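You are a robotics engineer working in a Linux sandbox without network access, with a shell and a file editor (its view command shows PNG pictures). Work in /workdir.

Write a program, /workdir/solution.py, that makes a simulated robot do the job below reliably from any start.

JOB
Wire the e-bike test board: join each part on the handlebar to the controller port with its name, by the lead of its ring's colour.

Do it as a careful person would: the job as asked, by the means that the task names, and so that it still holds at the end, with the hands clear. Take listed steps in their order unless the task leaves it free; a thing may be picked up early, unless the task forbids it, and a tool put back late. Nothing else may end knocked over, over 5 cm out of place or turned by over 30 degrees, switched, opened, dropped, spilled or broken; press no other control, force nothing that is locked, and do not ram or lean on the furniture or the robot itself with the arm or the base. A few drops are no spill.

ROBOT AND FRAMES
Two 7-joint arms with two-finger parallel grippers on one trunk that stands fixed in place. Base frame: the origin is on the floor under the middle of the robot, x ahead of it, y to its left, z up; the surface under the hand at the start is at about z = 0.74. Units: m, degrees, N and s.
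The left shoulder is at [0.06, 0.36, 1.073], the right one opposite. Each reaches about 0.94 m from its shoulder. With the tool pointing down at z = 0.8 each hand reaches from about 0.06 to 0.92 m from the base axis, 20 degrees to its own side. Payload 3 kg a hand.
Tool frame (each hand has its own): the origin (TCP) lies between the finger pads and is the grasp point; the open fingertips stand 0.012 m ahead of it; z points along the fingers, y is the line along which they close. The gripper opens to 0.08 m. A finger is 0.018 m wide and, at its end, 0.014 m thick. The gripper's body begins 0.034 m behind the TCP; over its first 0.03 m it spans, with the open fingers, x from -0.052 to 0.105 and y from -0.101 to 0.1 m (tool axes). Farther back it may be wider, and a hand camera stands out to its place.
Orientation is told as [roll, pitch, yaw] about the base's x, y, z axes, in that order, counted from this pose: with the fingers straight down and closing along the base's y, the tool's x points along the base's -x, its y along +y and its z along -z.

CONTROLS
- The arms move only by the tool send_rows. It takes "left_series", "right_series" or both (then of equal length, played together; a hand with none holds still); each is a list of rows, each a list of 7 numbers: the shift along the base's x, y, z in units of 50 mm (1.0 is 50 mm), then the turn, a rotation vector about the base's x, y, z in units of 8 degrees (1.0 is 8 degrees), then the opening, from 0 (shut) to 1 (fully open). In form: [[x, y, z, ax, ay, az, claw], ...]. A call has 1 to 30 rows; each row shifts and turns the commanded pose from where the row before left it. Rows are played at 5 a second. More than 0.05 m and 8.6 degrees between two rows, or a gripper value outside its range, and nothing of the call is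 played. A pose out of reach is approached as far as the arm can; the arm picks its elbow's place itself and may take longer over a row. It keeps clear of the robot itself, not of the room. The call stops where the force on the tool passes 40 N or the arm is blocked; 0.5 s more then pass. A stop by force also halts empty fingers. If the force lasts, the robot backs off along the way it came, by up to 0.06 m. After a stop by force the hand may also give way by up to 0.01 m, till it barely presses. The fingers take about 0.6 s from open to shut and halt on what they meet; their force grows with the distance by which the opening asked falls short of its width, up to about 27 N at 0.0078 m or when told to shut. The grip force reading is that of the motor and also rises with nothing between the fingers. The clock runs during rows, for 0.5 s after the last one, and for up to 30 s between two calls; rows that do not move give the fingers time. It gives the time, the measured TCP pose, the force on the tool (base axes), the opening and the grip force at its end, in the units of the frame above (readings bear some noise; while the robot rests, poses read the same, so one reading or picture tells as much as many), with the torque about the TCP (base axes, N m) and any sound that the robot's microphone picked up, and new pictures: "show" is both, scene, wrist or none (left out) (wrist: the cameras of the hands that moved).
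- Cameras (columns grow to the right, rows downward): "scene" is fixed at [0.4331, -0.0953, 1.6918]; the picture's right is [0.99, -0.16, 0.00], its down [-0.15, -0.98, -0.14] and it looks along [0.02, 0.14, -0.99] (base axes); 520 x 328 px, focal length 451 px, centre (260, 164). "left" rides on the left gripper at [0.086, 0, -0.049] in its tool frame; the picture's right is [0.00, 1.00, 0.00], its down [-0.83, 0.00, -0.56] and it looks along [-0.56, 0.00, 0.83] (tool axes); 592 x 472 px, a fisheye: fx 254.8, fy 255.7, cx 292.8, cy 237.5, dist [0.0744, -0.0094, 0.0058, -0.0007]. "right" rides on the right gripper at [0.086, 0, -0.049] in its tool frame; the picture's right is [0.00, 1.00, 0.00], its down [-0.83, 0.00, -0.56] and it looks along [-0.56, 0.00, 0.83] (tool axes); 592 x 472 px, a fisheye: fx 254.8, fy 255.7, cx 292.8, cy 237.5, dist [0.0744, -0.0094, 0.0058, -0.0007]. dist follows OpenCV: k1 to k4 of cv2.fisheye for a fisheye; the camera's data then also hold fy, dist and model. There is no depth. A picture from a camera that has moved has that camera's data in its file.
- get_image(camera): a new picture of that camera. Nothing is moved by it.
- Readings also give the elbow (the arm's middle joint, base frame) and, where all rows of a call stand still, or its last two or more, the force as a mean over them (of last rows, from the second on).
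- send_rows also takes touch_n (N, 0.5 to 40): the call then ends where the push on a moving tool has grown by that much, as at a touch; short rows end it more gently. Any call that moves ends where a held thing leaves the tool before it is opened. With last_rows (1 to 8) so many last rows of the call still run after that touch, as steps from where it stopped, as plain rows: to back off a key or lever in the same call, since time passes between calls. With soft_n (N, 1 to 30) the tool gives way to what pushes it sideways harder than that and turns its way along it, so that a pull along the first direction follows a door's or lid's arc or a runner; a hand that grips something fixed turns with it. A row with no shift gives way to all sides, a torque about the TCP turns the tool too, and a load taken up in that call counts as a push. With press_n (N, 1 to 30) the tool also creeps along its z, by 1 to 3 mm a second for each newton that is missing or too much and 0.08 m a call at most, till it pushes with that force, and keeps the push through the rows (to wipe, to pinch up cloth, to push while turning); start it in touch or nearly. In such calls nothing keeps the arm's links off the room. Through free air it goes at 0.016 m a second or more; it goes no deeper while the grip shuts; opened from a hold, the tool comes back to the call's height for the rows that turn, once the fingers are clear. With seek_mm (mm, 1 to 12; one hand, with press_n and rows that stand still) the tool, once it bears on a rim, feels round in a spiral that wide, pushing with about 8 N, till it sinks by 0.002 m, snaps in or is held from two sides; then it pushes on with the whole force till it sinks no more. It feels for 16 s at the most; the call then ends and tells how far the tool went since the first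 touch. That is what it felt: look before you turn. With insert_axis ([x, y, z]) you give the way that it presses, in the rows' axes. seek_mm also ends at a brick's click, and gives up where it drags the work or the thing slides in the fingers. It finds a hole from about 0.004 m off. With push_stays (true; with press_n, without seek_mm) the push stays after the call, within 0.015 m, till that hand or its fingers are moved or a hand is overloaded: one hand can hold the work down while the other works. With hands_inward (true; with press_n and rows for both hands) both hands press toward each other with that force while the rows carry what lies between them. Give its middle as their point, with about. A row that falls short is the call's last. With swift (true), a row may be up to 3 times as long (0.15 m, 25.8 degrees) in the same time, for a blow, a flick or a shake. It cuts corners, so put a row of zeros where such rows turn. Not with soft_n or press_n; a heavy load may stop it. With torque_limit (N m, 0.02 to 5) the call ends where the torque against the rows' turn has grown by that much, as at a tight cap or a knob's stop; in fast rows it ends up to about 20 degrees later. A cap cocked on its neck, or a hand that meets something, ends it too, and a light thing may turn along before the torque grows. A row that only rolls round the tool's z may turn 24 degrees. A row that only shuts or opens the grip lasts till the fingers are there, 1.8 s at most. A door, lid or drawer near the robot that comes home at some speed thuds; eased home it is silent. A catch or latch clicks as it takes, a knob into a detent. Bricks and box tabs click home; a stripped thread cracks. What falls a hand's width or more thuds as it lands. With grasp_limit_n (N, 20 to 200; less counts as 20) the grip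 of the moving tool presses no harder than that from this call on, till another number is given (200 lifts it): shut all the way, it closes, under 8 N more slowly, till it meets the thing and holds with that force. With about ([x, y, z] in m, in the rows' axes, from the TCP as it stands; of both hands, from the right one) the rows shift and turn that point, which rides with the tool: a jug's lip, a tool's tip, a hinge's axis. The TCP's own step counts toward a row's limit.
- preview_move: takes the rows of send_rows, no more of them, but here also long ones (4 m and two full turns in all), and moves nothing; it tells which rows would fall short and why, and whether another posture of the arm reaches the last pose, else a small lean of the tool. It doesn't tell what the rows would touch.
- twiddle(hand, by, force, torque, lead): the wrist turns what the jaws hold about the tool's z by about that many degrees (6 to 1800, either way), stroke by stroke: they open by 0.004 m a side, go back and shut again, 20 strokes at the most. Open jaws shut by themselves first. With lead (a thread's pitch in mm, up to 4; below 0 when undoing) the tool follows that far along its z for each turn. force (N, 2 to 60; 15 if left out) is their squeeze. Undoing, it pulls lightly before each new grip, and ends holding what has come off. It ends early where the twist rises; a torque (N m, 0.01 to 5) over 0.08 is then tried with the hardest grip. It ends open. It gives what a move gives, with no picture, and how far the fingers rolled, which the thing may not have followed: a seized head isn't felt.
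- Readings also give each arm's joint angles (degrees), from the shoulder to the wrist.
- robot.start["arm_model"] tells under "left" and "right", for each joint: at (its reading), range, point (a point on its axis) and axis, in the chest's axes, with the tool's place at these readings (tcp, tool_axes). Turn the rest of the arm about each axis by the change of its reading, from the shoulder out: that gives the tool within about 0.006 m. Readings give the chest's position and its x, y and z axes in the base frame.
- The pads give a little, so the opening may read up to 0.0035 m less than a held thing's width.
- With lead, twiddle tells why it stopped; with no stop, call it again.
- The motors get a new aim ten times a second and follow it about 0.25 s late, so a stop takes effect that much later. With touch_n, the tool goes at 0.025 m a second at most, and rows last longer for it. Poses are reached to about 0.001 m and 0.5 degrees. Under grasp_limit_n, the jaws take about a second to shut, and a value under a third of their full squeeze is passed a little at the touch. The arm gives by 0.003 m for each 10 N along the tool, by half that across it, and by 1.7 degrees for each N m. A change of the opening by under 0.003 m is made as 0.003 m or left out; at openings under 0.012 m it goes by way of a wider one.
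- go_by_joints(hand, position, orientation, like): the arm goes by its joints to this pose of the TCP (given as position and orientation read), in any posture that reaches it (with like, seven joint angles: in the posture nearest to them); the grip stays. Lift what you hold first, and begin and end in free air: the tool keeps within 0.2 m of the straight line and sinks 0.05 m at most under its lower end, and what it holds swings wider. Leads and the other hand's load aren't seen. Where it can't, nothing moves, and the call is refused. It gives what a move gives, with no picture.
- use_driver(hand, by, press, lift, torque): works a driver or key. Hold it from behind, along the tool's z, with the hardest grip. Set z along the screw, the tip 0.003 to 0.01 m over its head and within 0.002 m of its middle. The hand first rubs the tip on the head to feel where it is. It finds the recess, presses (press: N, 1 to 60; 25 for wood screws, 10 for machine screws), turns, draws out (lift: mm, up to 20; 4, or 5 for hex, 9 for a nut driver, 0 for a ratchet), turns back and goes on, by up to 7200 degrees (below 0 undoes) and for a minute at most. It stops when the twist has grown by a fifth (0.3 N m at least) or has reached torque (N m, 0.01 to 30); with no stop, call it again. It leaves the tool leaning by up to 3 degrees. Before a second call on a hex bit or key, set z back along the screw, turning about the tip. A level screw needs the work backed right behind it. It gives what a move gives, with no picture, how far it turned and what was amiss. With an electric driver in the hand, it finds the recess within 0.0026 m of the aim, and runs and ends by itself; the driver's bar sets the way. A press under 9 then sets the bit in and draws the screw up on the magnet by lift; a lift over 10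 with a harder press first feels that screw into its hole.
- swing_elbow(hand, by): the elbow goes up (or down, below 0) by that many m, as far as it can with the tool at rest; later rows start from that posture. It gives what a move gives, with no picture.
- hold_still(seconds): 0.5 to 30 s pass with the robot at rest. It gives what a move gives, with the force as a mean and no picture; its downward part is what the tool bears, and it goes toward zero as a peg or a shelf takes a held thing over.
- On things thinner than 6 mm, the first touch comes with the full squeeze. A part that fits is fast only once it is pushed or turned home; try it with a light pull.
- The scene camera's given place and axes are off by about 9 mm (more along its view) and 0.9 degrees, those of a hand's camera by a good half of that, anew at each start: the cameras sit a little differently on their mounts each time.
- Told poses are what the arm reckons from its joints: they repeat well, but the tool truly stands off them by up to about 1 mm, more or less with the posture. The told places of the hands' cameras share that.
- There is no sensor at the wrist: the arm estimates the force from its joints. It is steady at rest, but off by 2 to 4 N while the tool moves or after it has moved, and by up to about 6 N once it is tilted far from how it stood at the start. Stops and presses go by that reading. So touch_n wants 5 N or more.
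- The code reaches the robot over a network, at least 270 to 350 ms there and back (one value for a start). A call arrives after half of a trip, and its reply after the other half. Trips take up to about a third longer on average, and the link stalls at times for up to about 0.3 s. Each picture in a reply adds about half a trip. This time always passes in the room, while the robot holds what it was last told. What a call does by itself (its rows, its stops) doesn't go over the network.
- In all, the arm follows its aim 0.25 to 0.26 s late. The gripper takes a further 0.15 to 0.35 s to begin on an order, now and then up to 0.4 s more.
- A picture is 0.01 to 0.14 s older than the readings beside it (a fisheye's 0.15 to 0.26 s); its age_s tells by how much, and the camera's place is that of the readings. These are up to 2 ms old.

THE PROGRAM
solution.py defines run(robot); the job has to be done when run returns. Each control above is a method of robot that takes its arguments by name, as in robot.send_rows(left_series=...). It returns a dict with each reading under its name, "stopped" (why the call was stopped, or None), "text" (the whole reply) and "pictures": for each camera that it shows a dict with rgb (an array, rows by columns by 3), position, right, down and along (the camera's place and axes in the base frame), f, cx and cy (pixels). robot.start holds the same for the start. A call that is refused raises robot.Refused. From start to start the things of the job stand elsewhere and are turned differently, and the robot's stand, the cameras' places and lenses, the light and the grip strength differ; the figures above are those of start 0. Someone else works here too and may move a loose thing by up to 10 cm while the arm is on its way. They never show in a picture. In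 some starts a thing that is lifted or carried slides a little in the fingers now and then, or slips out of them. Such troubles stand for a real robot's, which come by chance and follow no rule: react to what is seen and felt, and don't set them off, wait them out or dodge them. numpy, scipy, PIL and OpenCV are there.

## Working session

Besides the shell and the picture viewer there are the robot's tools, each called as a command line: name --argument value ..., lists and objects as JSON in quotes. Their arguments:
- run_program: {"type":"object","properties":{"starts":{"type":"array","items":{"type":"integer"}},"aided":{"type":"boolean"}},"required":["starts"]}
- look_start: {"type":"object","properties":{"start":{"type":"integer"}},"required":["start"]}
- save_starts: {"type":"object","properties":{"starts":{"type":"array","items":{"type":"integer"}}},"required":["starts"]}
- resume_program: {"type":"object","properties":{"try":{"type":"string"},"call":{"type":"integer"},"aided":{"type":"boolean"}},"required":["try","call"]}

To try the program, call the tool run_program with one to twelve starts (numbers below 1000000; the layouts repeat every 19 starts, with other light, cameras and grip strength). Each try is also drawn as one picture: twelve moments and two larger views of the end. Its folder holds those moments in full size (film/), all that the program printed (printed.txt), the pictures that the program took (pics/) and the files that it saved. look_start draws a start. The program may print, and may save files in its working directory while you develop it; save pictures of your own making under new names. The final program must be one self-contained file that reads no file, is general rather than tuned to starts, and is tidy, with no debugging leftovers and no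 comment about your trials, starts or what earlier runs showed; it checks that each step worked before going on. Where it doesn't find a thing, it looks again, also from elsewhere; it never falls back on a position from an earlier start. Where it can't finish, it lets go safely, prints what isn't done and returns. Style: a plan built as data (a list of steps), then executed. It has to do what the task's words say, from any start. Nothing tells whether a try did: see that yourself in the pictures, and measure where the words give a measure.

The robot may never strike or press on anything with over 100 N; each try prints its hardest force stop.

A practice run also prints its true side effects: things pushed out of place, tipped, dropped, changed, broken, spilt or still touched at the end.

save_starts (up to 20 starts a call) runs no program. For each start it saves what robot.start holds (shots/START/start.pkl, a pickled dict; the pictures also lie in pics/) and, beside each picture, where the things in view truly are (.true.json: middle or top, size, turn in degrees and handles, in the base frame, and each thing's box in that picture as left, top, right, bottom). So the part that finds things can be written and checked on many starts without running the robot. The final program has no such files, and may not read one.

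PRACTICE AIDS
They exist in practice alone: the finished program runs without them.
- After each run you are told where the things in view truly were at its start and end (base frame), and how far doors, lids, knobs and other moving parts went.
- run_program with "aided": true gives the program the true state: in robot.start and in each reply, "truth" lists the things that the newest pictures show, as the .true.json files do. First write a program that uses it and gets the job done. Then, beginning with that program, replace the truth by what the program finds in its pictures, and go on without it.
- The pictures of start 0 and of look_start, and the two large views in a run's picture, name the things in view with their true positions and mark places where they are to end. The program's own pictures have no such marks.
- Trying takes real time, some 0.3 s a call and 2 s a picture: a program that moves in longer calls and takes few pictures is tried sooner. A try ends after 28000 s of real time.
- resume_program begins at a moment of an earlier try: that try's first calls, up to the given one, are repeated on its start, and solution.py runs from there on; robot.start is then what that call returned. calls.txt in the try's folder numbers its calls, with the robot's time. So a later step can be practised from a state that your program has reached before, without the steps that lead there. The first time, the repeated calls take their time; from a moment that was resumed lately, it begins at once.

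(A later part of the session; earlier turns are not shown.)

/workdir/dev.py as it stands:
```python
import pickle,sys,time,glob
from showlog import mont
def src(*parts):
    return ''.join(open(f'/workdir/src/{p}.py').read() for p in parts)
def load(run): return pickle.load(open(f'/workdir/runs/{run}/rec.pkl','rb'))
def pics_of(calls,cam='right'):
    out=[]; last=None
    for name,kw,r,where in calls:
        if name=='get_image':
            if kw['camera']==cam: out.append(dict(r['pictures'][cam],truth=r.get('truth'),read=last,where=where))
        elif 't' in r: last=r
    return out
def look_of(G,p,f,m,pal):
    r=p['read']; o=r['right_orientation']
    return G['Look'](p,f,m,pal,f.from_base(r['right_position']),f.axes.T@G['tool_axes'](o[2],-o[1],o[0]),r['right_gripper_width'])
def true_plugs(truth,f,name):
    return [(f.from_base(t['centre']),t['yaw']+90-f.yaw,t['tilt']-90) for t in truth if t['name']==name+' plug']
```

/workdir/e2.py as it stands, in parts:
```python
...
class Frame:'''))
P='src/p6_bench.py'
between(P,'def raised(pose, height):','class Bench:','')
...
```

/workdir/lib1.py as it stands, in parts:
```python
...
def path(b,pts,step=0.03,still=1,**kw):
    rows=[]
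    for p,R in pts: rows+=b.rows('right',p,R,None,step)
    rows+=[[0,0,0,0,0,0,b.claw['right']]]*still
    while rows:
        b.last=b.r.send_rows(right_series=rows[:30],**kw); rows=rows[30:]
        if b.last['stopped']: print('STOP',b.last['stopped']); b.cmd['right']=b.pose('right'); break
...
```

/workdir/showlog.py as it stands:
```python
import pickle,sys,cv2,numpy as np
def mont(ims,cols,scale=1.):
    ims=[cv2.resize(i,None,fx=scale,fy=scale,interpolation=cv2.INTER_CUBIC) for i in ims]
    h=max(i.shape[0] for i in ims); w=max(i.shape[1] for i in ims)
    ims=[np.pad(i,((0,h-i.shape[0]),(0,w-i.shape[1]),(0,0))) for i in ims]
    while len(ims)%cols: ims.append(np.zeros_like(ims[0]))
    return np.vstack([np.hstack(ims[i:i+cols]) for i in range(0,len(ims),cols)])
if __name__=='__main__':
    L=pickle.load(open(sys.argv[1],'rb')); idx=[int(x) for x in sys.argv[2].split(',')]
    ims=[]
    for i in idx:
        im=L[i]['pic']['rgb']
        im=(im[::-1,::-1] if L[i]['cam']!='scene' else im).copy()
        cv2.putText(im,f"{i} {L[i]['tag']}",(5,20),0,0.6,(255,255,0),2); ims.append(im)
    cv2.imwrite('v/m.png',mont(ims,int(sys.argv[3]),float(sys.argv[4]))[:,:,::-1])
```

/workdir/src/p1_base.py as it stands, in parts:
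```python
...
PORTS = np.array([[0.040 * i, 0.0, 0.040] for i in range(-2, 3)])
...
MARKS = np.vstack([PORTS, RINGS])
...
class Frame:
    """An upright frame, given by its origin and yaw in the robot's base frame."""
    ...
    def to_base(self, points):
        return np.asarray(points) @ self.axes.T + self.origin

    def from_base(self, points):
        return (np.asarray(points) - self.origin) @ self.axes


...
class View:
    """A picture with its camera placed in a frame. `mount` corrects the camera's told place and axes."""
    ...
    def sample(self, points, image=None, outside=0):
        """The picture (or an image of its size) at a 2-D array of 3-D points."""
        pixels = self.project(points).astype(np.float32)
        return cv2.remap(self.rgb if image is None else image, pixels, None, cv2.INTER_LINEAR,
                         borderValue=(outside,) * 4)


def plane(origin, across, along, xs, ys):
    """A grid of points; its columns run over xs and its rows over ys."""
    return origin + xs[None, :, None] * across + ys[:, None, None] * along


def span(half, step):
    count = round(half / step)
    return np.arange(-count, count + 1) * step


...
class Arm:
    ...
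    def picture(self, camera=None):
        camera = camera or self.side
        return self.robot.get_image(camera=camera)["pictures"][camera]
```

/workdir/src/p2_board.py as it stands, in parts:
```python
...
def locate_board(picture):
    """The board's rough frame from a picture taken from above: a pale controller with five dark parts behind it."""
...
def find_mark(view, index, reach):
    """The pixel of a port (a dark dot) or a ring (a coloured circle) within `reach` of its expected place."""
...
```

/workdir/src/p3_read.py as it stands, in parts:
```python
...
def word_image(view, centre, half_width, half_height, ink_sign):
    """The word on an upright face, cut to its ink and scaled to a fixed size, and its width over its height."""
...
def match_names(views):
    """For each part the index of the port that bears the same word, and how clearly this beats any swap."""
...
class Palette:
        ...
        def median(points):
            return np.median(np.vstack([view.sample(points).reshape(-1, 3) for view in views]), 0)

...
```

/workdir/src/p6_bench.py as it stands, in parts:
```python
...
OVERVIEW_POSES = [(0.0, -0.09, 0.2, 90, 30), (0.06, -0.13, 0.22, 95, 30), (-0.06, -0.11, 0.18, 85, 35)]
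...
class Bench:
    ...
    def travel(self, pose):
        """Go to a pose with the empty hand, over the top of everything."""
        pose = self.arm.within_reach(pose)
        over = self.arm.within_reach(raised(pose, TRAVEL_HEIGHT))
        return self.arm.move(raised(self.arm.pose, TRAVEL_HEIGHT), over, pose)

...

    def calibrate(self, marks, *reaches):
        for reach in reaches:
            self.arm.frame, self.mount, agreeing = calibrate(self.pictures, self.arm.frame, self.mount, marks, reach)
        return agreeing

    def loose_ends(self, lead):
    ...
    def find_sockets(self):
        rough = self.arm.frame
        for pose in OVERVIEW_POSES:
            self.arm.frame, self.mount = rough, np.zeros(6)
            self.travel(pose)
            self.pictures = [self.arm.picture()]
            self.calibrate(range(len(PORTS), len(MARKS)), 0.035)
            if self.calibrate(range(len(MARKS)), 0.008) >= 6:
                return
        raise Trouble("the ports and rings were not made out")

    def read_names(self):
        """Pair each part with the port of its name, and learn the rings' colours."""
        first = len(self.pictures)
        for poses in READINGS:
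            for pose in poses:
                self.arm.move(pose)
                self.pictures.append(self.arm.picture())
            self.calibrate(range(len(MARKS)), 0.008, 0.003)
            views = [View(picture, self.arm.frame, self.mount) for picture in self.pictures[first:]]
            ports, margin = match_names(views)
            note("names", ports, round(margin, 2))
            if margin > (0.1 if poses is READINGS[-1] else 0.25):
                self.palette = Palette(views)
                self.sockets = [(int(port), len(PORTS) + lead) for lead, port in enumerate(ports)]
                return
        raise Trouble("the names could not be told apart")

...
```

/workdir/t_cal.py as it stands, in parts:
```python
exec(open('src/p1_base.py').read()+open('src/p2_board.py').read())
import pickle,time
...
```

run_program --starts '[1000,1001,1002,1003,1004,1005,1006,1007,1008,1009]'

```text
start 1000: the program ran to its end; ended at 979 s after 419 calls; force stops 0; side effects: none; picture: runs/066_start1000/film.png
truly, at the start (base frame, m): orange lead middle [0.507, -0.099, 0.743]; orange plug middle [0.377, 0.022, 0.746], turned 47.0 degrees; orange plug middle [0.636, -0.221, 0.746], turned -133.0 degrees; yellow lead middle [0.525, 0.059, 0.746]; yellow plug middle [0.39, 0.173, 0.746], turned 46.0 degrees; yellow plug middle [0.676, -0.033, 0.758], turned -112.0 degrees; green lead middle [0.441, -0.067, 0.743]; green plug middle [0.316, 0.06, 0.746], turned 45.0 degrees; green plug middle [0.566, -0.193, 0.746], turned -135.0 degrees; blue lead middle [0.591, -0.024, 0.746]; blue plug middle [0.486, 0.119, 0.746], turned -149.0 degrees; blue plug middle [0.721, -0.144, 0.746], turned 52.0 degrees; red lead middle [0.557, -0.076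, 0.743]; red plug middle [0.443, 0.061, 0.746], turned 40.0 degrees; red plug middle [0.672, -0.212, 0.746], turned -140.0 degrees
truly, at the end (base frame, m): orange lead middle [0.435, 0.088, 0.802]; orange plug middle [0.465, 0.217, 0.836], turned -46.0 degrees; orange plug middle [0.534, 0.075, 0.78], turned -45.0 degrees; yellow lead middle [0.47, 0.05, 0.796]; yellow plug middle [0.506, 0.103, 0.78], turned -45.0 degrees; yellow plug middle [0.532, 0.15, 0.835], turned -45.0 degrees; green lead middle [0.582, -0.039, 0.797]; green plug middle [0.599, 0.083, 0.835], turned -45.0 degrees; green plug middle [0.619, -0.01, 0.78], turned -45.0 degrees; blue lead middle [0.559, -0.039, 0.787]; blue plug middle [0.667, 0.016, 0.835], turned -45.0 degrees; blue plug middle [0.562, 0.046, 0.78], turned -45.0 degrees; red lead middle [0.605, -0.082, 0.794]; red plug middle [0.734, -0.051, 0.835], turned -45.0 degrees; red plug middle [0.591, 0.018, 0.78], turned -45.0 degrees
All five leads are wired.

start 1001: the program ran to its end; ended at 959 s after 413 calls; force stops 0; side effects: none; picture: runs/066_start1001/film.png
truly, at the start (base frame, m): orange lead middle [0.502, -0.105, 0.743]; orange plug middle [0.374, 0.019, 0.746], turned 45.0 degrees; orange plug middle [0.628, -0.23, 0.746], turned -135.0 degrees; yellow lead middle [0.532, 0.023, 0.743]; yellow plug middle [0.409, 0.152, 0.746], turned 44.0 degrees; yellow plug middle [0.655, -0.105, 0.746], turned -136.0 degrees; green lead middle [0.446, -0.071, 0.743]; green plug middle [0.321, 0.056, 0.746], turned 44.0 degrees; green plug middle [0.569, -0.199, 0.746], turned -136.0 degrees; blue lead middle [0.48, -0.026, 0.743]; blue plug middle [0.355, 0.101, 0.746], turned 44.0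 degrees; blue plug middle [0.604, -0.153, 0.746], turned -136.0 degrees; red lead middle [0.565, -0.074, 0.743]; red plug middle [0.434, 0.046, 0.746], turned 48.0 degrees; red plug middle [0.696, -0.193, 0.746], turned -132.0 degrees
truly, at the end (base frame, m): orange lead middle [0.44, 0.086, 0.801]; orange plug middle [0.465, 0.218, 0.835], turned -45.0 degrees; orange plug middle [0.534, 0.075, 0.78], turned -45.0 degrees; yellow lead middle [0.47, 0.049, 0.801]; yellow plug middle [0.532, 0.15, 0.835], turned -47.0 degrees; yellow plug middle [0.506, 0.103, 0.78], turned -45.0 degrees; green lead middle [0.583, -0.038, 0.794]; green plug middle [0.599, 0.083, 0.835], turned -45.0 degrees; green plug middle [0.619, -0.01, 0.78], turned -45.0 degrees; blue lead middle [0.56, -0.039, 0.786]; blue plug middle [0.667, 0.016, 0.835], turned -45.0 degrees; blue plug middle [0.563, 0.046, 0.78], turned -45.0 degrees; red lead middle [0.605, -0.082, 0.794]; red plug middle [0.734, -0.051, 0.835], turned -46.0 degrees; red plug middle [0.591, 0.018, 0.78], turned -45.0 degrees
Setback with the green lead (take): no plug of it lies where the hand can take it.
All five leads are wired.

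start 1002: the program ran to its end; ended at 893 s after 397 calls; force stops 0; side effects: none; picture: runs/066_start1002/film.png
truly, at the start (base frame, m): orange lead middle [0.53, -0.117, 0.743]; orange plug middle [0.4, 0.005, 0.746], turned 47.0 degrees; orange plug middle [0.659, -0.239, 0.746], turned -133.0 degrees; yellow lead middle [0.537, 0.019, 0.743]; yellow plug middle [0.413, 0.147, 0.746], turned 44.0 degrees; yellow plug middle [0.66, -0.109, 0.746], turned -136.0 degrees; green lead middle [0.415, -0.047, 0.743]; green plug middle [0.291, 0.08, 0.746], turned 44.0 degrees; green plug middle [0.539, -0.175, 0.746], turned -136.0 degrees; blue lead middle [0.475, -0.013, 0.743]; blue plug middle [0.349, 0.113, 0.746], turned 45.0 degrees; blue plug middle [0.601, -0.138, 0.746], turned -135.0 degrees; red lead middle [0.543, -0.049, 0.743]; red plug middle [0.422, 0.081, 0.746], turned 43.0 degrees; red plug middle [0.664, -0.179, 0.746], turned -137.0 degrees
truly, at the end (base frame, m): orange lead middle [0.438, 0.086, 0.802]; orange plug middle [0.465, 0.218, 0.836], turned -46.0 degrees; orange plug middle [0.534, 0.075, 0.78], turned -45.0 degrees; yellow lead middle [0.47, 0.05, 0.799]; yellow plug middle [0.532, 0.15, 0.836], turned -45.0 degrees; yellow plug middle [0.506, 0.103, 0.78], turned -45.0 degrees; green lead middle [0.58, -0.038, 0.797]; green plug middle [0.599, 0.083, 0.835], turned -45.0 degrees; green plug middle [0.619, -0.01, 0.78], turned -45.0 degrees; blue lead middle [0.559, -0.039, 0.787]; blue plug middle [0.667, 0.016, 0.835], turned -45.0 degrees; blue plug middle [0.563, 0.046, 0.78], turned -45.0 degrees; red lead middle [0.605, -0.082, 0.795]; red plug middle [0.734, -0.051, 0.835], turned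 -45.0 degrees; red plug middle [0.591, 0.018, 0.78], turned -45.0 degrees
All five leads are wired.

start 1003: the program ran to its end; ended at 848 s after 366 calls; force stops 0; side effects: none; picture: runs/066_start1003/film.png
truly, at the start (base frame, m): orange lead middle [0.529, -0.148, 0.744]; orange plug middle [0.418, -0.01, 0.746], turned 38.0 degrees; orange plug middle [0.648, -0.28, 0.746], turned -138.0 degrees; yellow lead middle [0.563, 0.007, 0.743]; yellow plug middle [0.432, 0.126, 0.746], turned 45.0 degrees; yellow plug middle [0.681, -0.122, 0.747], turned -145.0 degrees; green lead middle [0.464, -0.073, 0.743]; green plug middle [0.328, 0.039, 0.746], turned 45.0 degrees; green plug middle [0.606, -0.178, 0.746], turned -130.0 degrees; blue lead middle [0.556, -0.116, 0.743]; blue plug middle [0.438, 0.017, 0.746], turned 42.0 degrees; blue plug middle [0.675, -0.248, 0.746], turned -139.0 degrees; red lead middle [0.656, -0.083, 0.743]; red plug middle [0.538, 0.048, 0.747], turned 36.0 degrees; red plug middle [0.782, -0.208, 0.746], turned -135.0 degrees
truly, at the end (base frame, m): orange lead middle [0.475, 0.05, 0.801]; orange plug middle [0.5, 0.182, 0.835], turned -45.0 degrees; orange plug middle [0.57, 0.039, 0.78], turned -45.0 degrees; yellow lead middle [0.505, 0.015, 0.799]; yellow plug middle [0.568, 0.115, 0.835], turned -45.0 degrees; yellow plug middle [0.541, 0.068, 0.781], turned -45.0 degrees; green lead middle [0.593, -0.061, 0.78]; green plug middle [0.635, 0.048, 0.835], turned -44.0 degrees; green plug middle [0.654, -0.045, 0.78], turned -46.0 degrees; blue lead middle [0.603, -0.073, 0.776]; blue plug middle [0.702, -0.019, 0.835], turned -44.0 degrees; blue plug middle [0.598, 0.011, 0.78],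 turned -45.0 degrees; red lead middle [0.642, -0.119, 0.796]; red plug middle [0.769, -0.086, 0.835], turned -45.0 degrees; red plug middle [0.626, -0.017, 0.78], turned -45.0 degrees
All five leads are wired.

start 1004: the program ran to its end; ended at 933 s after 418 calls; force stops 0; side effects: none; picture: runs/066_start1004/film.png
truly, at the start (base frame, m): orange lead middle [0.447, -0.027, 0.743]; orange plug middle [0.321, 0.098, 0.746], turned 45.0 degrees; orange plug middle [0.573, -0.153, 0.746], turned -135.0 degrees; yellow lead middle [0.489, 0.081, 0.743]; yellow plug middle [0.361, 0.204, 0.746], turned 46.0 degrees; yellow plug middle [0.616, -0.042, 0.746], turned -134.0 degrees; green lead middle [0.379, -0.031, 0.743]; green plug middle [0.253, 0.094, 0.746], turned 45.0 degrees; green plug middle [0.505, -0.157, 0.746], turned -135.0 degrees; blue lead middle [0.44, 0.023, 0.743]; blue plug middle [0.314, 0.148, 0.746], turned 45.0 degrees; blue plug middle [0.566, -0.103, 0.746], turned -135.0 degrees; red lead middle [0.546, -0.014, 0.743]; red plug middle [0.407, 0.097, 0.746], turned 51.0 degrees; red plug middle [0.685, -0.125, 0.746], turned -129.0 degrees
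truly, at the end (base frame, m): orange lead middle [0.399, 0.124, 0.8]; orange plug middle [0.499, 0.11, 0.78], turned -45.0 degrees; orange plug middle [0.43, 0.253, 0.835], turned -45.0 degrees; yellow lead middle [0.432, 0.086, 0.799]; yellow plug middle [0.497, 0.186, 0.835], turned -45.0 degrees; yellow plug middle [0.471, 0.138, 0.78], turned -45.0 degrees; green lead middle [0.55, -0.003, 0.796]; green plug middle [0.564, 0.119, 0.835], turned -45.0 degrees; green plug middle [0.584, 0.025, 0.78], turned -45.0 degrees; blue lead middle [0.524, -0.003, 0.785]; blue plug middle [0.631, 0.051, 0.835], turned -45.0 degrees; blue plug middle [0.527, 0.082, 0.78], turned -45.0 degrees; red lead middle [0.57, -0.046, 0.793]; red plug middle [0.698, -0.016, 0.835], turned -45.0 degrees; red plug middle [0.556, 0.054, 0.78], turned -45.0 degrees
Setback with the orange lead (plug_in): the plug has shifted too far in the fingers.
All five leads are wired.

start 1005: the program ran to its end; ended at 898 s after 397 calls; force stops 0; side effects: none; picture: runs/066_start1005/film.png
truly, at the start (base frame, m): orange lead middle [0.529, -0.122, 0.744]; orange plug middle [0.4, 0.0, 0.746], turned 46.0 degrees; orange plug middle [0.644, -0.253, 0.746], turned -147.0 degrees; yellow lead middle [0.587, -0.008, 0.743]; yellow plug middle [0.465, 0.122, 0.746], turned 43.0 degrees; yellow plug middle [0.709, -0.137, 0.746], turned -137.0 degrees; green lead middle [0.472, -0.09, 0.744]; green plug middle [0.349, 0.034, 0.746], turned 39.0 degrees; green plug middle [0.589, -0.218, 0.747], turned -148.0 degrees; blue lead middle [0.497, -0.061, 0.743]; blue plug middle [0.369, 0.062, 0.746], turned 46.0 degrees; blue plug middle [0.626, -0.184, 0.746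], turned -134.0 degrees; red lead middle [0.571, -0.064, 0.743]; red plug middle [0.439, 0.055, 0.746], turned 48.0 degrees; red plug middle [0.703, -0.182, 0.746], turned -132.0 degrees
truly, at the end (base frame, m): orange lead middle [0.463, 0.075, 0.795]; orange plug middle [0.5, 0.182, 0.836], turned 136.0 degrees; orange plug middle [0.57, 0.039, 0.781], turned 133.0 degrees; yellow lead middle [0.502, 0.016, 0.799]; yellow plug middle [0.568, 0.115, 0.836], turned -46.0 degrees; yellow plug middle [0.541, 0.068, 0.78], turned -45.0 degrees; green lead middle [0.617, -0.073, 0.792]; green plug middle [0.635, 0.048, 0.835], turned -44.0 degrees; green plug middle [0.654, -0.045, 0.78], turned -47.0 degrees; blue lead middle [0.596, -0.074, 0.786]; blue plug middle [0.702, -0.019, 0.835], turned -45.0 degrees; blue plug middle [0.598, 0.011, 0.78], turned -45.0 degrees; red lead middle [0.64, -0.117, 0.795]; red plug middle [0.769, -0.087, 0.836], turned -46.0 degrees; red plug middle [0.626, -0.017, 0.78], turned -45.0 degrees
All five leads are wired.

start 1006: the program ran to its end; ended at 14 s after 9 calls; force stops 0; side effects: none; picture: runs/066_start1006/film.png
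truly, at the start (base frame, m): orange lead middle [0.544, -0.14, 0.743]; orange plug middle [0.42, -0.013, 0.746], turned 44.0 degrees; orange plug middle [0.669, -0.267, 0.746], turned -136.0 degrees; yellow lead middle [0.62, -0.066, 0.743]; yellow plug middle [0.494, 0.06, 0.746], turned 42.0 degrees; yellow plug middle [0.745, -0.191, 0.746], turned -135.0 degrees; green lead middle [0.467, -0.099, 0.743]; green plug middle [0.34, 0.026, 0.746], turned 45.0 degrees; green plug middle [0.593, -0.224, 0.746], turned -135.0 degrees; blue lead middle [0.508, -0.06, 0.743]; blue plug middle [0.384, 0.066, 0.746], turned 45.0 degrees; blue plug middle [0.633, -0.187, 0.746], turned -135.0 degrees; red lead middle [0.577, 0.0, 0.743]; red plug middle [0.449, 0.123, 0.746], turned 46.0 degrees; red plug middle [0.704, -0.124, 0.746], turned -134.0 degrees
truly, at the end (base frame, m): orange lead middle [0.544, -0.14, 0.743]; orange plug middle [0.42, -0.013, 0.746], turned 44.0 degrees; orange plug middle [0.669, -0.267, 0.746], turned -136.0 degrees; yellow lead middle [0.62, -0.066, 0.743]; yellow plug middle [0.494, 0.06, 0.746], turned 42.0 degrees; yellow plug middle [0.745, -0.191, 0.746], turned -135.0 degrees; green lead middle [0.467, -0.099, 0.743]; green plug middle [0.34, 0.026, 0.746], turned 45.0 degrees; green plug middle [0.593, -0.224, 0.746], turned -135.0 degrees; blue lead middle [0.508, -0.06, 0.743]; blue plug middle [0.384, 0.066, 0.746], turned 45.0 degrees; blue plug middle [0.633, -0.187, 0.746], turned -135.0 degrees; red lead middle [0.577, 0.0, 0.743]; red plug middle [0.449, 0.123, 0.746], turned 46.0 degrees; red plug middle [0.704, -0.124, 0.746], turned -134.0 degrees
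Setback with the board (find_sockets): the ports and rings were not made out.
Not done: no lead is wired.

start 1007: the program ran to its end; ended at 909 s after 404 calls; force stops 0; side effects: none; picture: runs/066_start1007/film.png
truly, at the start (base frame, m): orange lead middle [0.502, -0.077, 0.743]; orange plug middle [0.378, 0.05, 0.746], turned 44.0 degrees; orange plug middle [0.626, -0.204, 0.746], turned -136.0 degrees; yellow lead middle [0.543, 0.039, 0.743]; yellow plug middle [0.42, 0.168, 0.746], turned 43.0 degrees; yellow plug middle [0.665, -0.09, 0.746], turned -137.0 degrees; green lead middle [0.43, -0.043, 0.743]; green plug middle [0.314, 0.092, 0.746], turned 40.0 degrees; green plug middle [0.545, -0.178, 0.746], turned -140.0 degrees; blue lead middle [0.475, -0.013, 0.743]; blue plug middle [0.349, 0.113, 0.746], turned 45.0 degrees; blue plug middle [0.601, -0.138, 0.746], turned -135.0 degrees; red lead middle [0.545, -0.037, 0.743]; red plug middle [0.416, 0.086, 0.746], turned 47.0 degrees; red plug middle [0.674, -0.159, 0.746], turned -133.0 degrees
truly, at the end (base frame, m): orange lead middle [0.439, 0.086, 0.8]; orange plug middle [0.465, 0.218, 0.835], turned -45.0 degrees; orange plug middle [0.534, 0.075, 0.78], turned -45.0 degrees; yellow lead middle [0.469, 0.05, 0.799]; yellow plug middle [0.532, 0.15, 0.835], turned -45.0 degrees; yellow plug middle [0.506, 0.103, 0.78], turned -45.0 degrees; green lead middle [0.58, -0.038, 0.794]; green plug middle [0.599, 0.083, 0.835], turned -45.0 degrees; green plug middle [0.619, -0.01, 0.78], turned -45.0 degrees; blue lead middle [0.56, -0.039, 0.785]; blue plug middle [0.667, 0.016, 0.835], turned -45.0 degrees; blue plug middle [0.563, 0.046, 0.78], turned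 -45.0 degrees; red lead middle [0.606, -0.082, 0.793]; red plug middle [0.734, -0.051, 0.835], turned -44.0 degrees; red plug middle [0.591, 0.018, 0.78], turned -45.0 degrees
Setback with the orange lead (take): no plug of it lies where the hand can take it.
All five leads are wired.

start 1008: the program ran to its end; ended at 762 s after 347 calls; force stops 0; side effects: none; picture: runs/066_start1008/film.png
truly, at the start (base frame, m): orange lead middle [0.447, -0.027, 0.743]; orange plug middle [0.321, 0.098, 0.746], turned 45.0 degrees; orange plug middle [0.573, -0.153, 0.746], turned -135.0 degrees; yellow lead middle [0.494, 0.065, 0.743]; yellow plug middle [0.368, 0.19, 0.746], turned 45.0 degrees; yellow plug middle [0.62, -0.06, 0.746], turned -135.0 degrees; green lead middle [0.477, -0.109, 0.743]; green plug middle [0.345, 0.01, 0.746], turned 48.0 degrees; green plug middle [0.608, -0.229, 0.746], turned -132.0 degrees; blue lead middle [0.44, 0.023, 0.743]; blue plug middle [0.314, 0.148, 0.746], turned 45.0 degrees; blue plug middle [0.566, -0.103, 0.746], turned -135.0 degrees; red lead middle [0.507, 0.0, 0.743]; red plug middle [0.38, 0.125, 0.746], turned 45.0 degrees; red plug middle [0.633, -0.124, 0.746], turned -135.0 degrees
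truly, at the end (base frame, m): orange lead middle [0.405, 0.121, 0.801]; orange plug middle [0.43, 0.253, 0.835], turned -45.0 degrees; orange plug middle [0.499, 0.11, 0.78], turned -45.0 degrees; yellow lead middle [0.435, 0.085, 0.798]; yellow plug middle [0.497, 0.186, 0.835], turned -45.0 degrees; yellow plug middle [0.471, 0.138, 0.78], turned -45.0 degrees; green lead middle [0.545, -0.002, 0.795]; green plug middle [0.564, 0.119, 0.835], turned -45.0 degrees; green plug middle [0.584, 0.025, 0.78], turned -45.0 degrees; blue lead middle [0.524, -0.004, 0.787]; blue plug middle [0.631, 0.051, 0.835], turned -45.0 degrees; blue plug middle [0.527, 0.082, 0.78], turned -45.0 degrees; red lead middle [0.57, -0.046, 0.794]; red plug middle [0.698, -0.016, 0.835], turned -45.0 degrees; red plug middle [0.556, 0.054, 0.78], turned -45.0 degrees
All five leads are wired.

start 1009: the program ran to its end; ended at 774 s after 349 calls; force stops 0; side effects: none; picture: runs/066_start1009/film.png
truly, at the start (base frame, m): orange lead middle [0.574, -0.065, 0.745]; orange plug middle [0.507, 0.099, 0.747], turned 22.0 degrees; orange plug middle [0.665, -0.217, 0.746], turned -142.0 degrees; yellow lead middle [0.554, 0.011, 0.744]; yellow plug middle [0.432, 0.14, 0.746], turned 41.0 degrees; yellow plug middle [0.664, -0.126, 0.747], turned -150.0 degrees; green lead middle [0.466, -0.101, 0.743]; green plug middle [0.336, 0.021, 0.746], turned 47.0 degrees; green plug middle [0.595, -0.223, 0.746], turned -133.0 degrees; blue lead middle [0.467, -0.01, 0.743]; blue plug middle [0.341, 0.115, 0.746], turned 45.0 degrees; blue plug middle [0.594, -0.135, 0.746], turned -135.0 degrees; red lead middle [0.6, -0.062, 0.743]; red plug middle [0.455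, 0.037, 0.746], turned 50.0 degrees; red plug middle [0.743, -0.165, 0.746], turned -132.0 degrees
truly, at the end (base frame, m): orange lead middle [0.437, 0.087, 0.801]; orange plug middle [0.465, 0.218, 0.835], turned -45.0 degrees; orange plug middle [0.534, 0.075, 0.78], turned -45.0 degrees; yellow lead middle [0.471, 0.049, 0.801]; yellow plug middle [0.532, 0.15, 0.835], turned -45.0 degrees; yellow plug middle [0.506, 0.103, 0.78], turned -45.0 degrees; green lead middle [0.582, -0.038, 0.797]; green plug middle [0.599, 0.083, 0.835], turned -45.0 degrees; green plug middle [0.619, -0.01, 0.78], turned -45.0 degrees; blue lead middle [0.56, -0.039, 0.786]; blue plug middle [0.667, 0.016, 0.835], turned -45.0 degrees; blue plug middle [0.563, 0.046, 0.78], turned -45.0 degrees; red lead middle [0.605, -0.082, 0.794]; red plug middle [0.734, -0.051, 0.835], turned -45.0 degrees; red plug middle [0.591, 0.018, 0.78], turned -45.0 degrees
All five leads are wired.
```

```bash
cd /workdir; ls runs/066_start1006/pics runs/066_start1005/film | head -50; cat runs/066_start1006/calls.txt; python - <<'E'
import cv2,glob
from showlog import mont
fs=sorted(glob.glob('runs/066_start1006/pics/*.png')); print(fs)
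cv2.imwrite('v/m.png',mont([cv2.imread(f) for f in fs if 'left' not in f],3))
E
```

```text
runs/066_start1005/film:
00_0s.png
01_48s.png
02_71s.png
03_113s.png
04_171s.png
05_216s.png
06_301s.png
07_376s.png
08_523s.png
09_727s.png
10_807s.png
11_898s.png

runs/066_start1006/pics:
000_left.json
000_left.png
000_right.json
000_right.png
000_scene.json
000_scene.png
002_scene.json
002_scene.png
004_right.json
004_right.png
007_right.json
007_right.png
009_right.json
009_right.png
1 3.5 s send_rows
2 3.9 s get_image
3 7.4 s send_rows
4 7.7 s get_image
5 9.6 s send_rows
6 9.9 s get_image
7 12.2 s send_rows
8 12.6 s get_image
9 14.2 s send_rows
['runs/066_start1006/pics/000_left.png', 'runs/066_start1006/pics/000_right.png', 'runs/066_start1006/pics/000_scene.png', 'runs/066_start1006/pics/002_scene.png', 'runs/066_start1006/pics/004_right.png', 'runs/066_start1006/pics/007_right.png', 'runs/066_start1006/pics/009_right.png']
```

View /workdir/v/m.png

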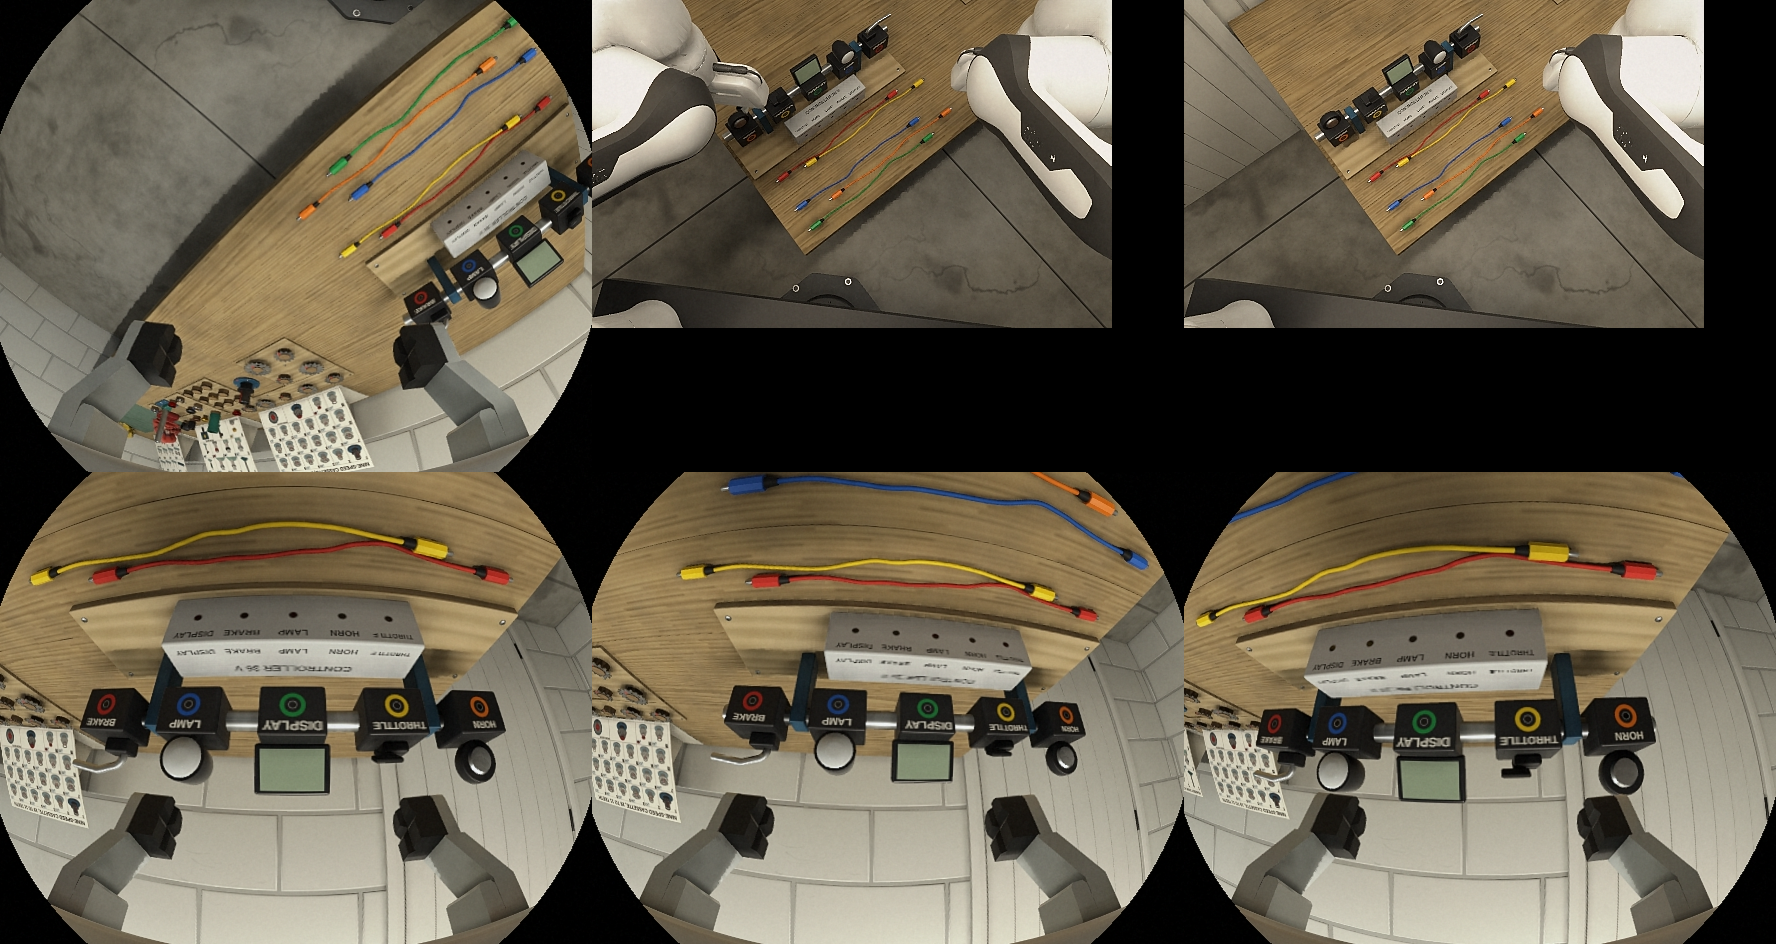

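```bash
cd /workdir && cat runs/066_start1006/pics/004_right.json; cat > t1006.py <<'E'
from dev import *
import numpy as np, json, cv2
exec(src('p1_base','p2_board'))
np.set_printoptions(suppress=True,precision=3,linewidth=200)
def pic(run,name):
    d=json.load(open(f'runs/{run}/pics/{name}.json')); d['rgb']=cv2.imread(f'runs/{run}/pics/{name}.png')[...,::-1].copy(); return d
run='066_start1006'
rough=locate_board(pic(run,'002_scene')); print(rough.origin,rough.yaw)
true=Frame((0.5717+0.035355,0.0563-0.035355,0.74),-45)
for n in ('004','007','009'):
    p=pic(run,n+'_right'); f,m=rough,np.zeros(6)
    print('shift',rough.from_base(true.to_base(MARKS))[5:]-MARKS[5:])
    for marks,reach in ((range(5,10),0.035),(range(10),0.008)):
        v=View(p,f,m); print([None if (x:=find_mark(v,i,reach)) is None else x.round().tolist() for i in marks])
        f,m,a=calibrate([p],f,m,marks,reach); print(f.origin,f.yaw,m,a)
E
python t1006.py
```

```text
{"position": [0.4969, -0.0938, 0.9397], "right": [-0.7068, 0.7074, -0.0035], "down": [0.3035, 0.3076, 0.9018], "along": [0.639, 0.6362, -0.4322], "f": 254.8, "cx": 292.8, "cy": 237.5, "fy": 255.7, "dist": [0.0744, -0.0094, 0.0058, -0.0007], "model": "fisheye", "age_s": 0.202}[0.63 0.04 0.74] -45.0
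shift [[-0.003 -0.03  -0.   ]
 [-0.003 -0.03  -0.   ]
 [-0.003 -0.03  -0.   ]
 [-0.003 -0.03  -0.   ]
 [-0.003 -0.03  -0.   ]]
[None, None, None, None, None]
[0.63 0.04 0.74] -45.0 [0. 0. 0. 0. 0. 0.] 0
[None, None, None, None, None, None, None, None, None, None]
[0.63 0.04 0.74] -45.0 [0. 0. 0. 0. 0. 0.] 0
shift [[-0.003 -0.03  -0.   ]
 [-0.003 -0.03  -0.   ]
 [-0.003 -0.03  -0.   ]
 [-0.003 -0.03  -0.   ]
 [-0.003 -0.03  -0.   ]]
[None, None, None, None, None]
[0.63 0.04 0.74] -45.0 [0. 0. 0. 0. 0. 0.] 0
[None, None, None, None, None, None, None, None, None, None]
[0.63 0.04 0.74] -45.0 [0. 0. 0. 0. 0. 0.] 0
shift [[-0.003 -0.03  -0.   ]
 [-0.003 -0.03  -0.   ]
 [-0.003 -0.03  -0.   ]
 [-0.003 -0.03  -0.   ]
 [-0.003 -0.03  -0.   ]]
[None, None, None, None, None]
[0.63 0.04 0.74] -45.0 [0. 0. 0. 0. 0. 0.] 0
[None, None, None, None, None, None, None, None, None, None]
[0.63 0.04 0.74] -45.0 [0. 0. 0. 0. 0. 0.] 0
```

```bash
cd /workdir && cat > rough1.py <<'E'
from dev import *
import numpy as np, json, cv2, os
from multiprocessing import Pool
exec(src('p1_base','p2_board'))
np.set_printoptions(suppress=True,precision=1,linewidth=200)
def pic(fn):
    d=json.load(open(fn[:-4]+'.json')); d['rgb']=cv2.imread(fn)[...,::-1].copy(); return d
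runs={}
for p in sorted(glob.glob('runs/*/pics/004_right.png')):
    r=p.split('/')[1]
    if int(r[:3])>=39 and os.path.exists(f'runs/{r}/pics/002_scene.png') and r[:3] not in('055','056'): runs[r.split('start')[1]]=r
def one(r):
    rough=locate_board(pic(f'runs/{r}/pics/002_scene.png'))
    return r,(rough.origin,rough.yaw)
if __name__=='__main__':
    R=dict(Pool(2).map(one,runs.values())); pickle.dump(R,open('rough.pkl','wb')); print(len(R))
    C={}
    for fn in glob.glob('cset/*.pkl'):
        d=pickle.load(open(fn,'rb')); fr=d['surveys'][0][1]; k=((fr[0][:2]-(0.5717,0.0563))/0.035355).round()
        C[int(fn.split('start')[1][:-4])%19]=np.r_[np.array((0.5717,0.0563))+k*0.035355,0.74]
    pickle.dump(C,open('layouts.pkl','wb')); print(len(C))
    E=np.array([np.r_[Frame(C[int(r.split('start')[1])%19],-45).from_base(o)[:2]*1e3,y+45] for r,(o,y) in R.items()])
    print(E.mean(0),E.std(0)); print(np.sort(E[:,0])); print(np.sort(E[:,1])); print(np.unique(E[:,2],return_counts=True))
E
time python rough1.py
```

```text
66
19
[ 0.2 -0.7 -0.4] [11.4 11.1  1. ]
[-35.6 -28.6 -18.5 -18.  -18.  -14.9 -13.9 -11.4 -11.4 -11.4 -10.9  -8.4  -7.9  -7.9  -7.9  -7.4  -7.4  -6.9  -6.9  -4.3  -3.8  -3.8  -3.8  -3.8  -3.3  -3.3  -0.8  -0.8  -0.8  -0.8  -0.3   0.2   0.2
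   0.2   0.2   0.2   2.8   2.8   3.3   3.3   3.3   3.3   3.3   3.3   3.8   3.8   6.8   6.8   9.8   9.8   9.8   9.8  10.3  10.3  10.8  10.8  10.8  12.9  13.4  14.4  16.4  17.9  17.9  19.9  20.9  24. ]
[-33.9 -23.3 -19.8 -19.8 -16.3 -16.3 -13.2 -12.7 -10.2  -9.2  -9.2  -9.2  -9.2  -9.2  -9.2  -6.7  -6.2  -5.7  -5.7  -5.7  -5.7  -5.7  -5.7  -5.7  -5.7  -5.7  -5.7  -5.7  -5.7  -2.6  -2.6  -2.1  -2.1
  -2.1   1.4   1.4   1.4   1.4   1.4   1.4   1.4   3.9   3.9   4.4   4.4   4.9   4.9   4.9   4.9   4.9   8.    8.5   8.5   8.5   8.5   8.5  11.5  11.5  12.   12.   15.6  15.6  15.6  19.1  22.6  29.7]
(array([-3.,  0.]), array([ 9, 57]))
real	0m27.968s
user	0m43.336s
sys	0m1.820s
```

```bash
cd /workdir && python - <<'E'
import cv2
im=cv2.imread('runs/066_start1005/film.png'); print(im.shape)
h,w=im.shape[:2]
cv2.imwrite('v/m.png',im[int(h*0.55):])
E
```

```text
(1000, 1280, 3)
```

View /workdir/v/m.png

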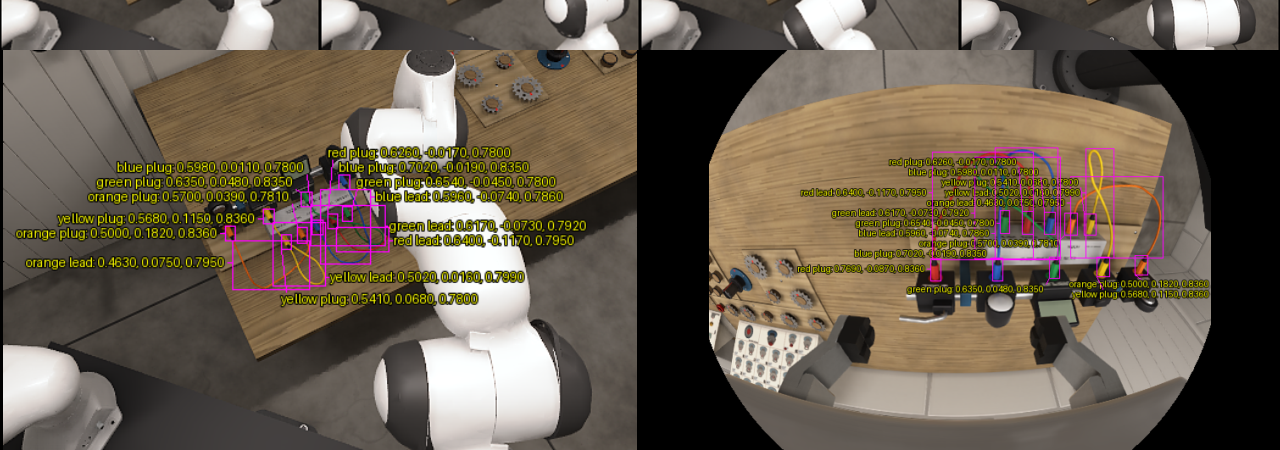

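```bash
cd /workdir && python - <<'E'
def sub(fn,a,b):
    s=open(fn).read(); assert s.count(a)==1,(fn,a); open(fn,'w').write(s.replace(a,b))
s=open('src/p2_board.py').read()
s+='''

def lock_on(picture, rough):
    """The frame and the mount from one picture, tried from guesses ever farther from the rough frame, or None."""
    for u, n in sorted(itertools.product(span(0.04, 0.04), span(0.06, 0.02)), key=np.linalg.norm):
        guess = Frame(rough.to_base((u, n, 0.0)), rough.yaw)
        frame, mount, agreeing = calibrate([picture], guess, np.zeros(6), range(len(PORTS), len(MARKS)), 0.035)
        if agreeing >= 3:
            frame, mount, agreeing = calibrate([picture], frame, mount, range(len(MARKS)), 0.008)
            if agreeing >= 7:
                return frame, mount
    return None
'''
open('src/p2_board.py','w').write(s)
E
cat > lock1.py <<'E'
# stress test: rough-frame errors up to 60 mm and extra mount errors; follows the calibration chain of the program
from dev import *
import numpy as np, json, cv2, os
from multiprocessing import Pool
cv2.setNumThreads(1)
exec(src('p1_base','p2_board','p3_read'))
np.set_printoptions(suppress=True,precision=1,linewidth=200)
R=pickle.load(open('rough.pkl','rb')); C=pickle.load(open('layouts.pkl','rb'))
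REACH=eval(sys.argv[3]) if len(sys.argv)>3 else (0.008,0.003)
def pic(fn):
    d=json.load(open(fn[:-4]+'.json')); d['rgb']=cv2.imread(fn)[...,::-1].copy(); return d
def spoil(p,e):
    A=np.array([p['right'],p['down'],p['along']]); B=Rotation.from_rotvec(e[3:]).as_matrix().T@A
    return dict(p,position=p['position']+e[:3]@A,right=B[0],down=B[1],along=B[2])
def one(a):
    r,seed=a; rng=np.random.default_rng(seed); true=Frame(C[int(r.split('start')[1])%19],-45)
    fs=sorted(glob.glob(f'runs/{r}/pics/*_right.png'))[1:8]
    if len(fs)<7: fs=fs[:1]
    k=float(sys.argv[2]); e=rng.normal(size=6)*[0.004,0.004,0.007,0.006,0.006,0.006]*k
    P=[spoil(pic(f),e) for f in fs]
    off=rng.uniform(-0.06,0.06,2); rough=Frame(true.to_base(np.r_[off,0]),-45+rng.uniform(-4,4))
    t=time.process_time(); got=lock_on(P[0],rough); t=time.process_time()-t
    if got is None: return r,off,e,None,t
    f,m=got; e0=true.from_base(f.origin)*1e3
    if len(P)==1: return r,off,e,(e0,e0*0,0,0,9,'-'),t
    for reach in REACH: f,m,a1=calibrate(P[:4],f,m,range(10),reach)
    order,margin=match_names([View(p,f,m) for p in P[1:4]])
    for reach in REACH: f,m,a2=calibrate(P,f,m,range(10),reach)
    return r,off,e,(e0,true.from_base(f.origin)*1e3,a1,a2,margin,''.join(map(str,order))),t
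if __name__=='__main__':
    jobs=[(r,int(sys.argv[1])+i) for i,r in enumerate(R)]; E=[];T=[]
    for r,off,e,res,t in Pool(2).imap(one,jobs):
        T.append(t)
        if res is None: print(r,'FAIL',off*1e3,e[:3]*1e3,np.degrees(e[3:])); continue
        E.append(np.r_[res[0],res[1],res[2:5]])
        if res[5] not in('10423','-') or (res[5]!='-' and (res[2]<30 or res[3]<52 or res[4]<0.6 or abs(res[1]).max()>3.5)): print(r,off*1e3,e[:3]*1e3,np.degrees(e[3:]),res)
    E=np.array(E); print(len(E),'max',abs(E).max(0),'sd',E.std(0),'median',np.median(E,0),'time',np.mean(T),np.max(T))
E
time python lock1.py 0 0; time python lock1.py 100 1
```

```text
065_start323 [ 30.2 -28.4] [ 0.  0. -0.] [-0. -0.  0.] (array([ 6.1, 13.8, -6.2]), array([-2.2, -1.4, -0.7]), 40, 65, np.float32(0.4613165), '10423')
66 max [ 7.2 13.8 10.6  3.4  1.4  1.1 40.  68.   9. ] sd [3.3 5.9 4.  1.1 0.6 0.5 5.  8.2 1. ] median [ 1.3  0.4 -1.2  0.5  0.2 -0.1 40.  66.   1.2] time 0.5373442506515147 1.6768019269999996
065_start323 [-13.6 -46. ] [-4.5  5.6  0.4] [ 0.2 -0.5 -0. ] (array([12.3, 16.3, -1.6]), array([-2.2, -1.4, -0.7]), 40, 65, np.float32(0.39267516), '10423')
66 max [12.3 24.4 17.2  3.4  1.4  1.2 40.  68.   9. ] sd [5.5 9.3 6.5 1.1 0.6 0.5 5.  8.2 1. ] median [ 1.5  0.2 -1.   0.5  0.2 -0.1 40.  66.   1.2] time 0.4656397199393938 1.289287471999998
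real	0m47.765s
user	1m25.816s
sys	0m4.325s

real	0m43.143s
user	1m19.139s
sys	0m3.578s
```

```bash
cd /workdir && python - <<'E'
def sub(fn,a,b):
    s=open(fn).read(); assert s.count(a)==1,(fn,a); open(fn,'w').write(s.replace(a,b))
sub('src/p6_bench.py','''        rough = self.arm.frame
        for pose in OVERVIEW_POSES:
            self.arm.frame, self.mount = rough, np.zeros(6)
            self.travel(pose)
            self.pictures = [self.arm.picture()]
            self.calibrate(range(len(PORTS), len(MARKS)), 0.035)
            if self.calibrate(range(len(MARKS)), 0.008) >= 6:
                return
''','''        for pose in OVERVIEW_POSES:
            self.travel(pose)
            self.pictures = [self.arm.picture()]
            found = lock_on(self.pictures[0], self.arm.frame)
            if found:
                self.arm.frame, self.mount = found
                return
''')
sub('src/p6_bench.py','''    def calibrate(self, marks, *reaches):
        for reach in reaches:
            self.arm.frame, self.mount, agreeing = calibrate(self.pictures, self.arm.frame, self.mount, marks, reach)
        return agreeing
''','''    def calibrate(self):
        arm = self.arm
        for reach in (0.008, 0.003):
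            arm.frame, self.mount, _ = calibrate(self.pictures, arm.frame, self.mount, range(len(MARKS)), reach)
''')
s=open('src/p6_bench.py').read(); print(s.count('self.calibrate(range(len(MARKS)), 0.008, 0.003)'))
open('src/p6_bench.py','w').write(s.replace('self.calibrate(range(len(MARKS)), 0.008, 0.003)','self.calibrate()'))
E
cat > marg.py <<'E'
from dev import *
import numpy as np, json, cv2
exec(src('p1_base','p2_board','p3_read'))
R=pickle.load(open('rough.pkl','rb'))
def pic(fn):
    d=json.load(open(fn[:-4]+'.json')); d['rgb']=cv2.imread(fn)[...,::-1].copy(); return d
M=[]
for r,(o,y) in R.items():
    fs=sorted(glob.glob(f'runs/{r}/pics/*_right.png'))[1:5]
    if r.endswith('1006'): continue
    P=[pic(f) for f in fs]; f,m=lock_on(P[0],Frame(o,y))
    for reach in (0.008,0.003): f,m,a=calibrate(P,f,m,range(10),reach)
    views=[View(p,f,m) for p in P[1:]]; order,margin=match_names(views); M.append((round(float(margin),2),r))
    if r=='065_start323':
        ims=[]
        for v in views:
            ims+=[np.vstack([v.sample(plane(MARKS[i]+(0.018 if i<5 else 0.0185)*Z,U,-Z,span(0.0275,0.00025),span(0.007,0.00025))),cv2.cvtColor(cv2.resize(cv2.normalize(word_image(v,MARKS[i]+(0.018 if i<5 else 0.0185)*Z,*((0.0195,0.0055,-1) if i<5 else (0.0275,0.007,1)))[0],None,0,255,cv2.NORM_MINMAX).astype(np.uint8),(221,37)),cv2.COLOR_GRAY2RGB)]) for i in range(10)]
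        cv2.imwrite('v/m.png',mont(ims,5)[...,::-1])
print(sorted(M)[:8],np.median([m[0] for m in M]))
E
python marg.py
```

```text
2
[(0.46, '065_start323'), (0.78, '065_start327'), (0.8, '065_start703'), (0.82, '042_start8'), (0.82, '043_start1'), (0.87, '066_start1000'), (0.89, '057_start329'), (0.9, '043_start5')] 1.21
```

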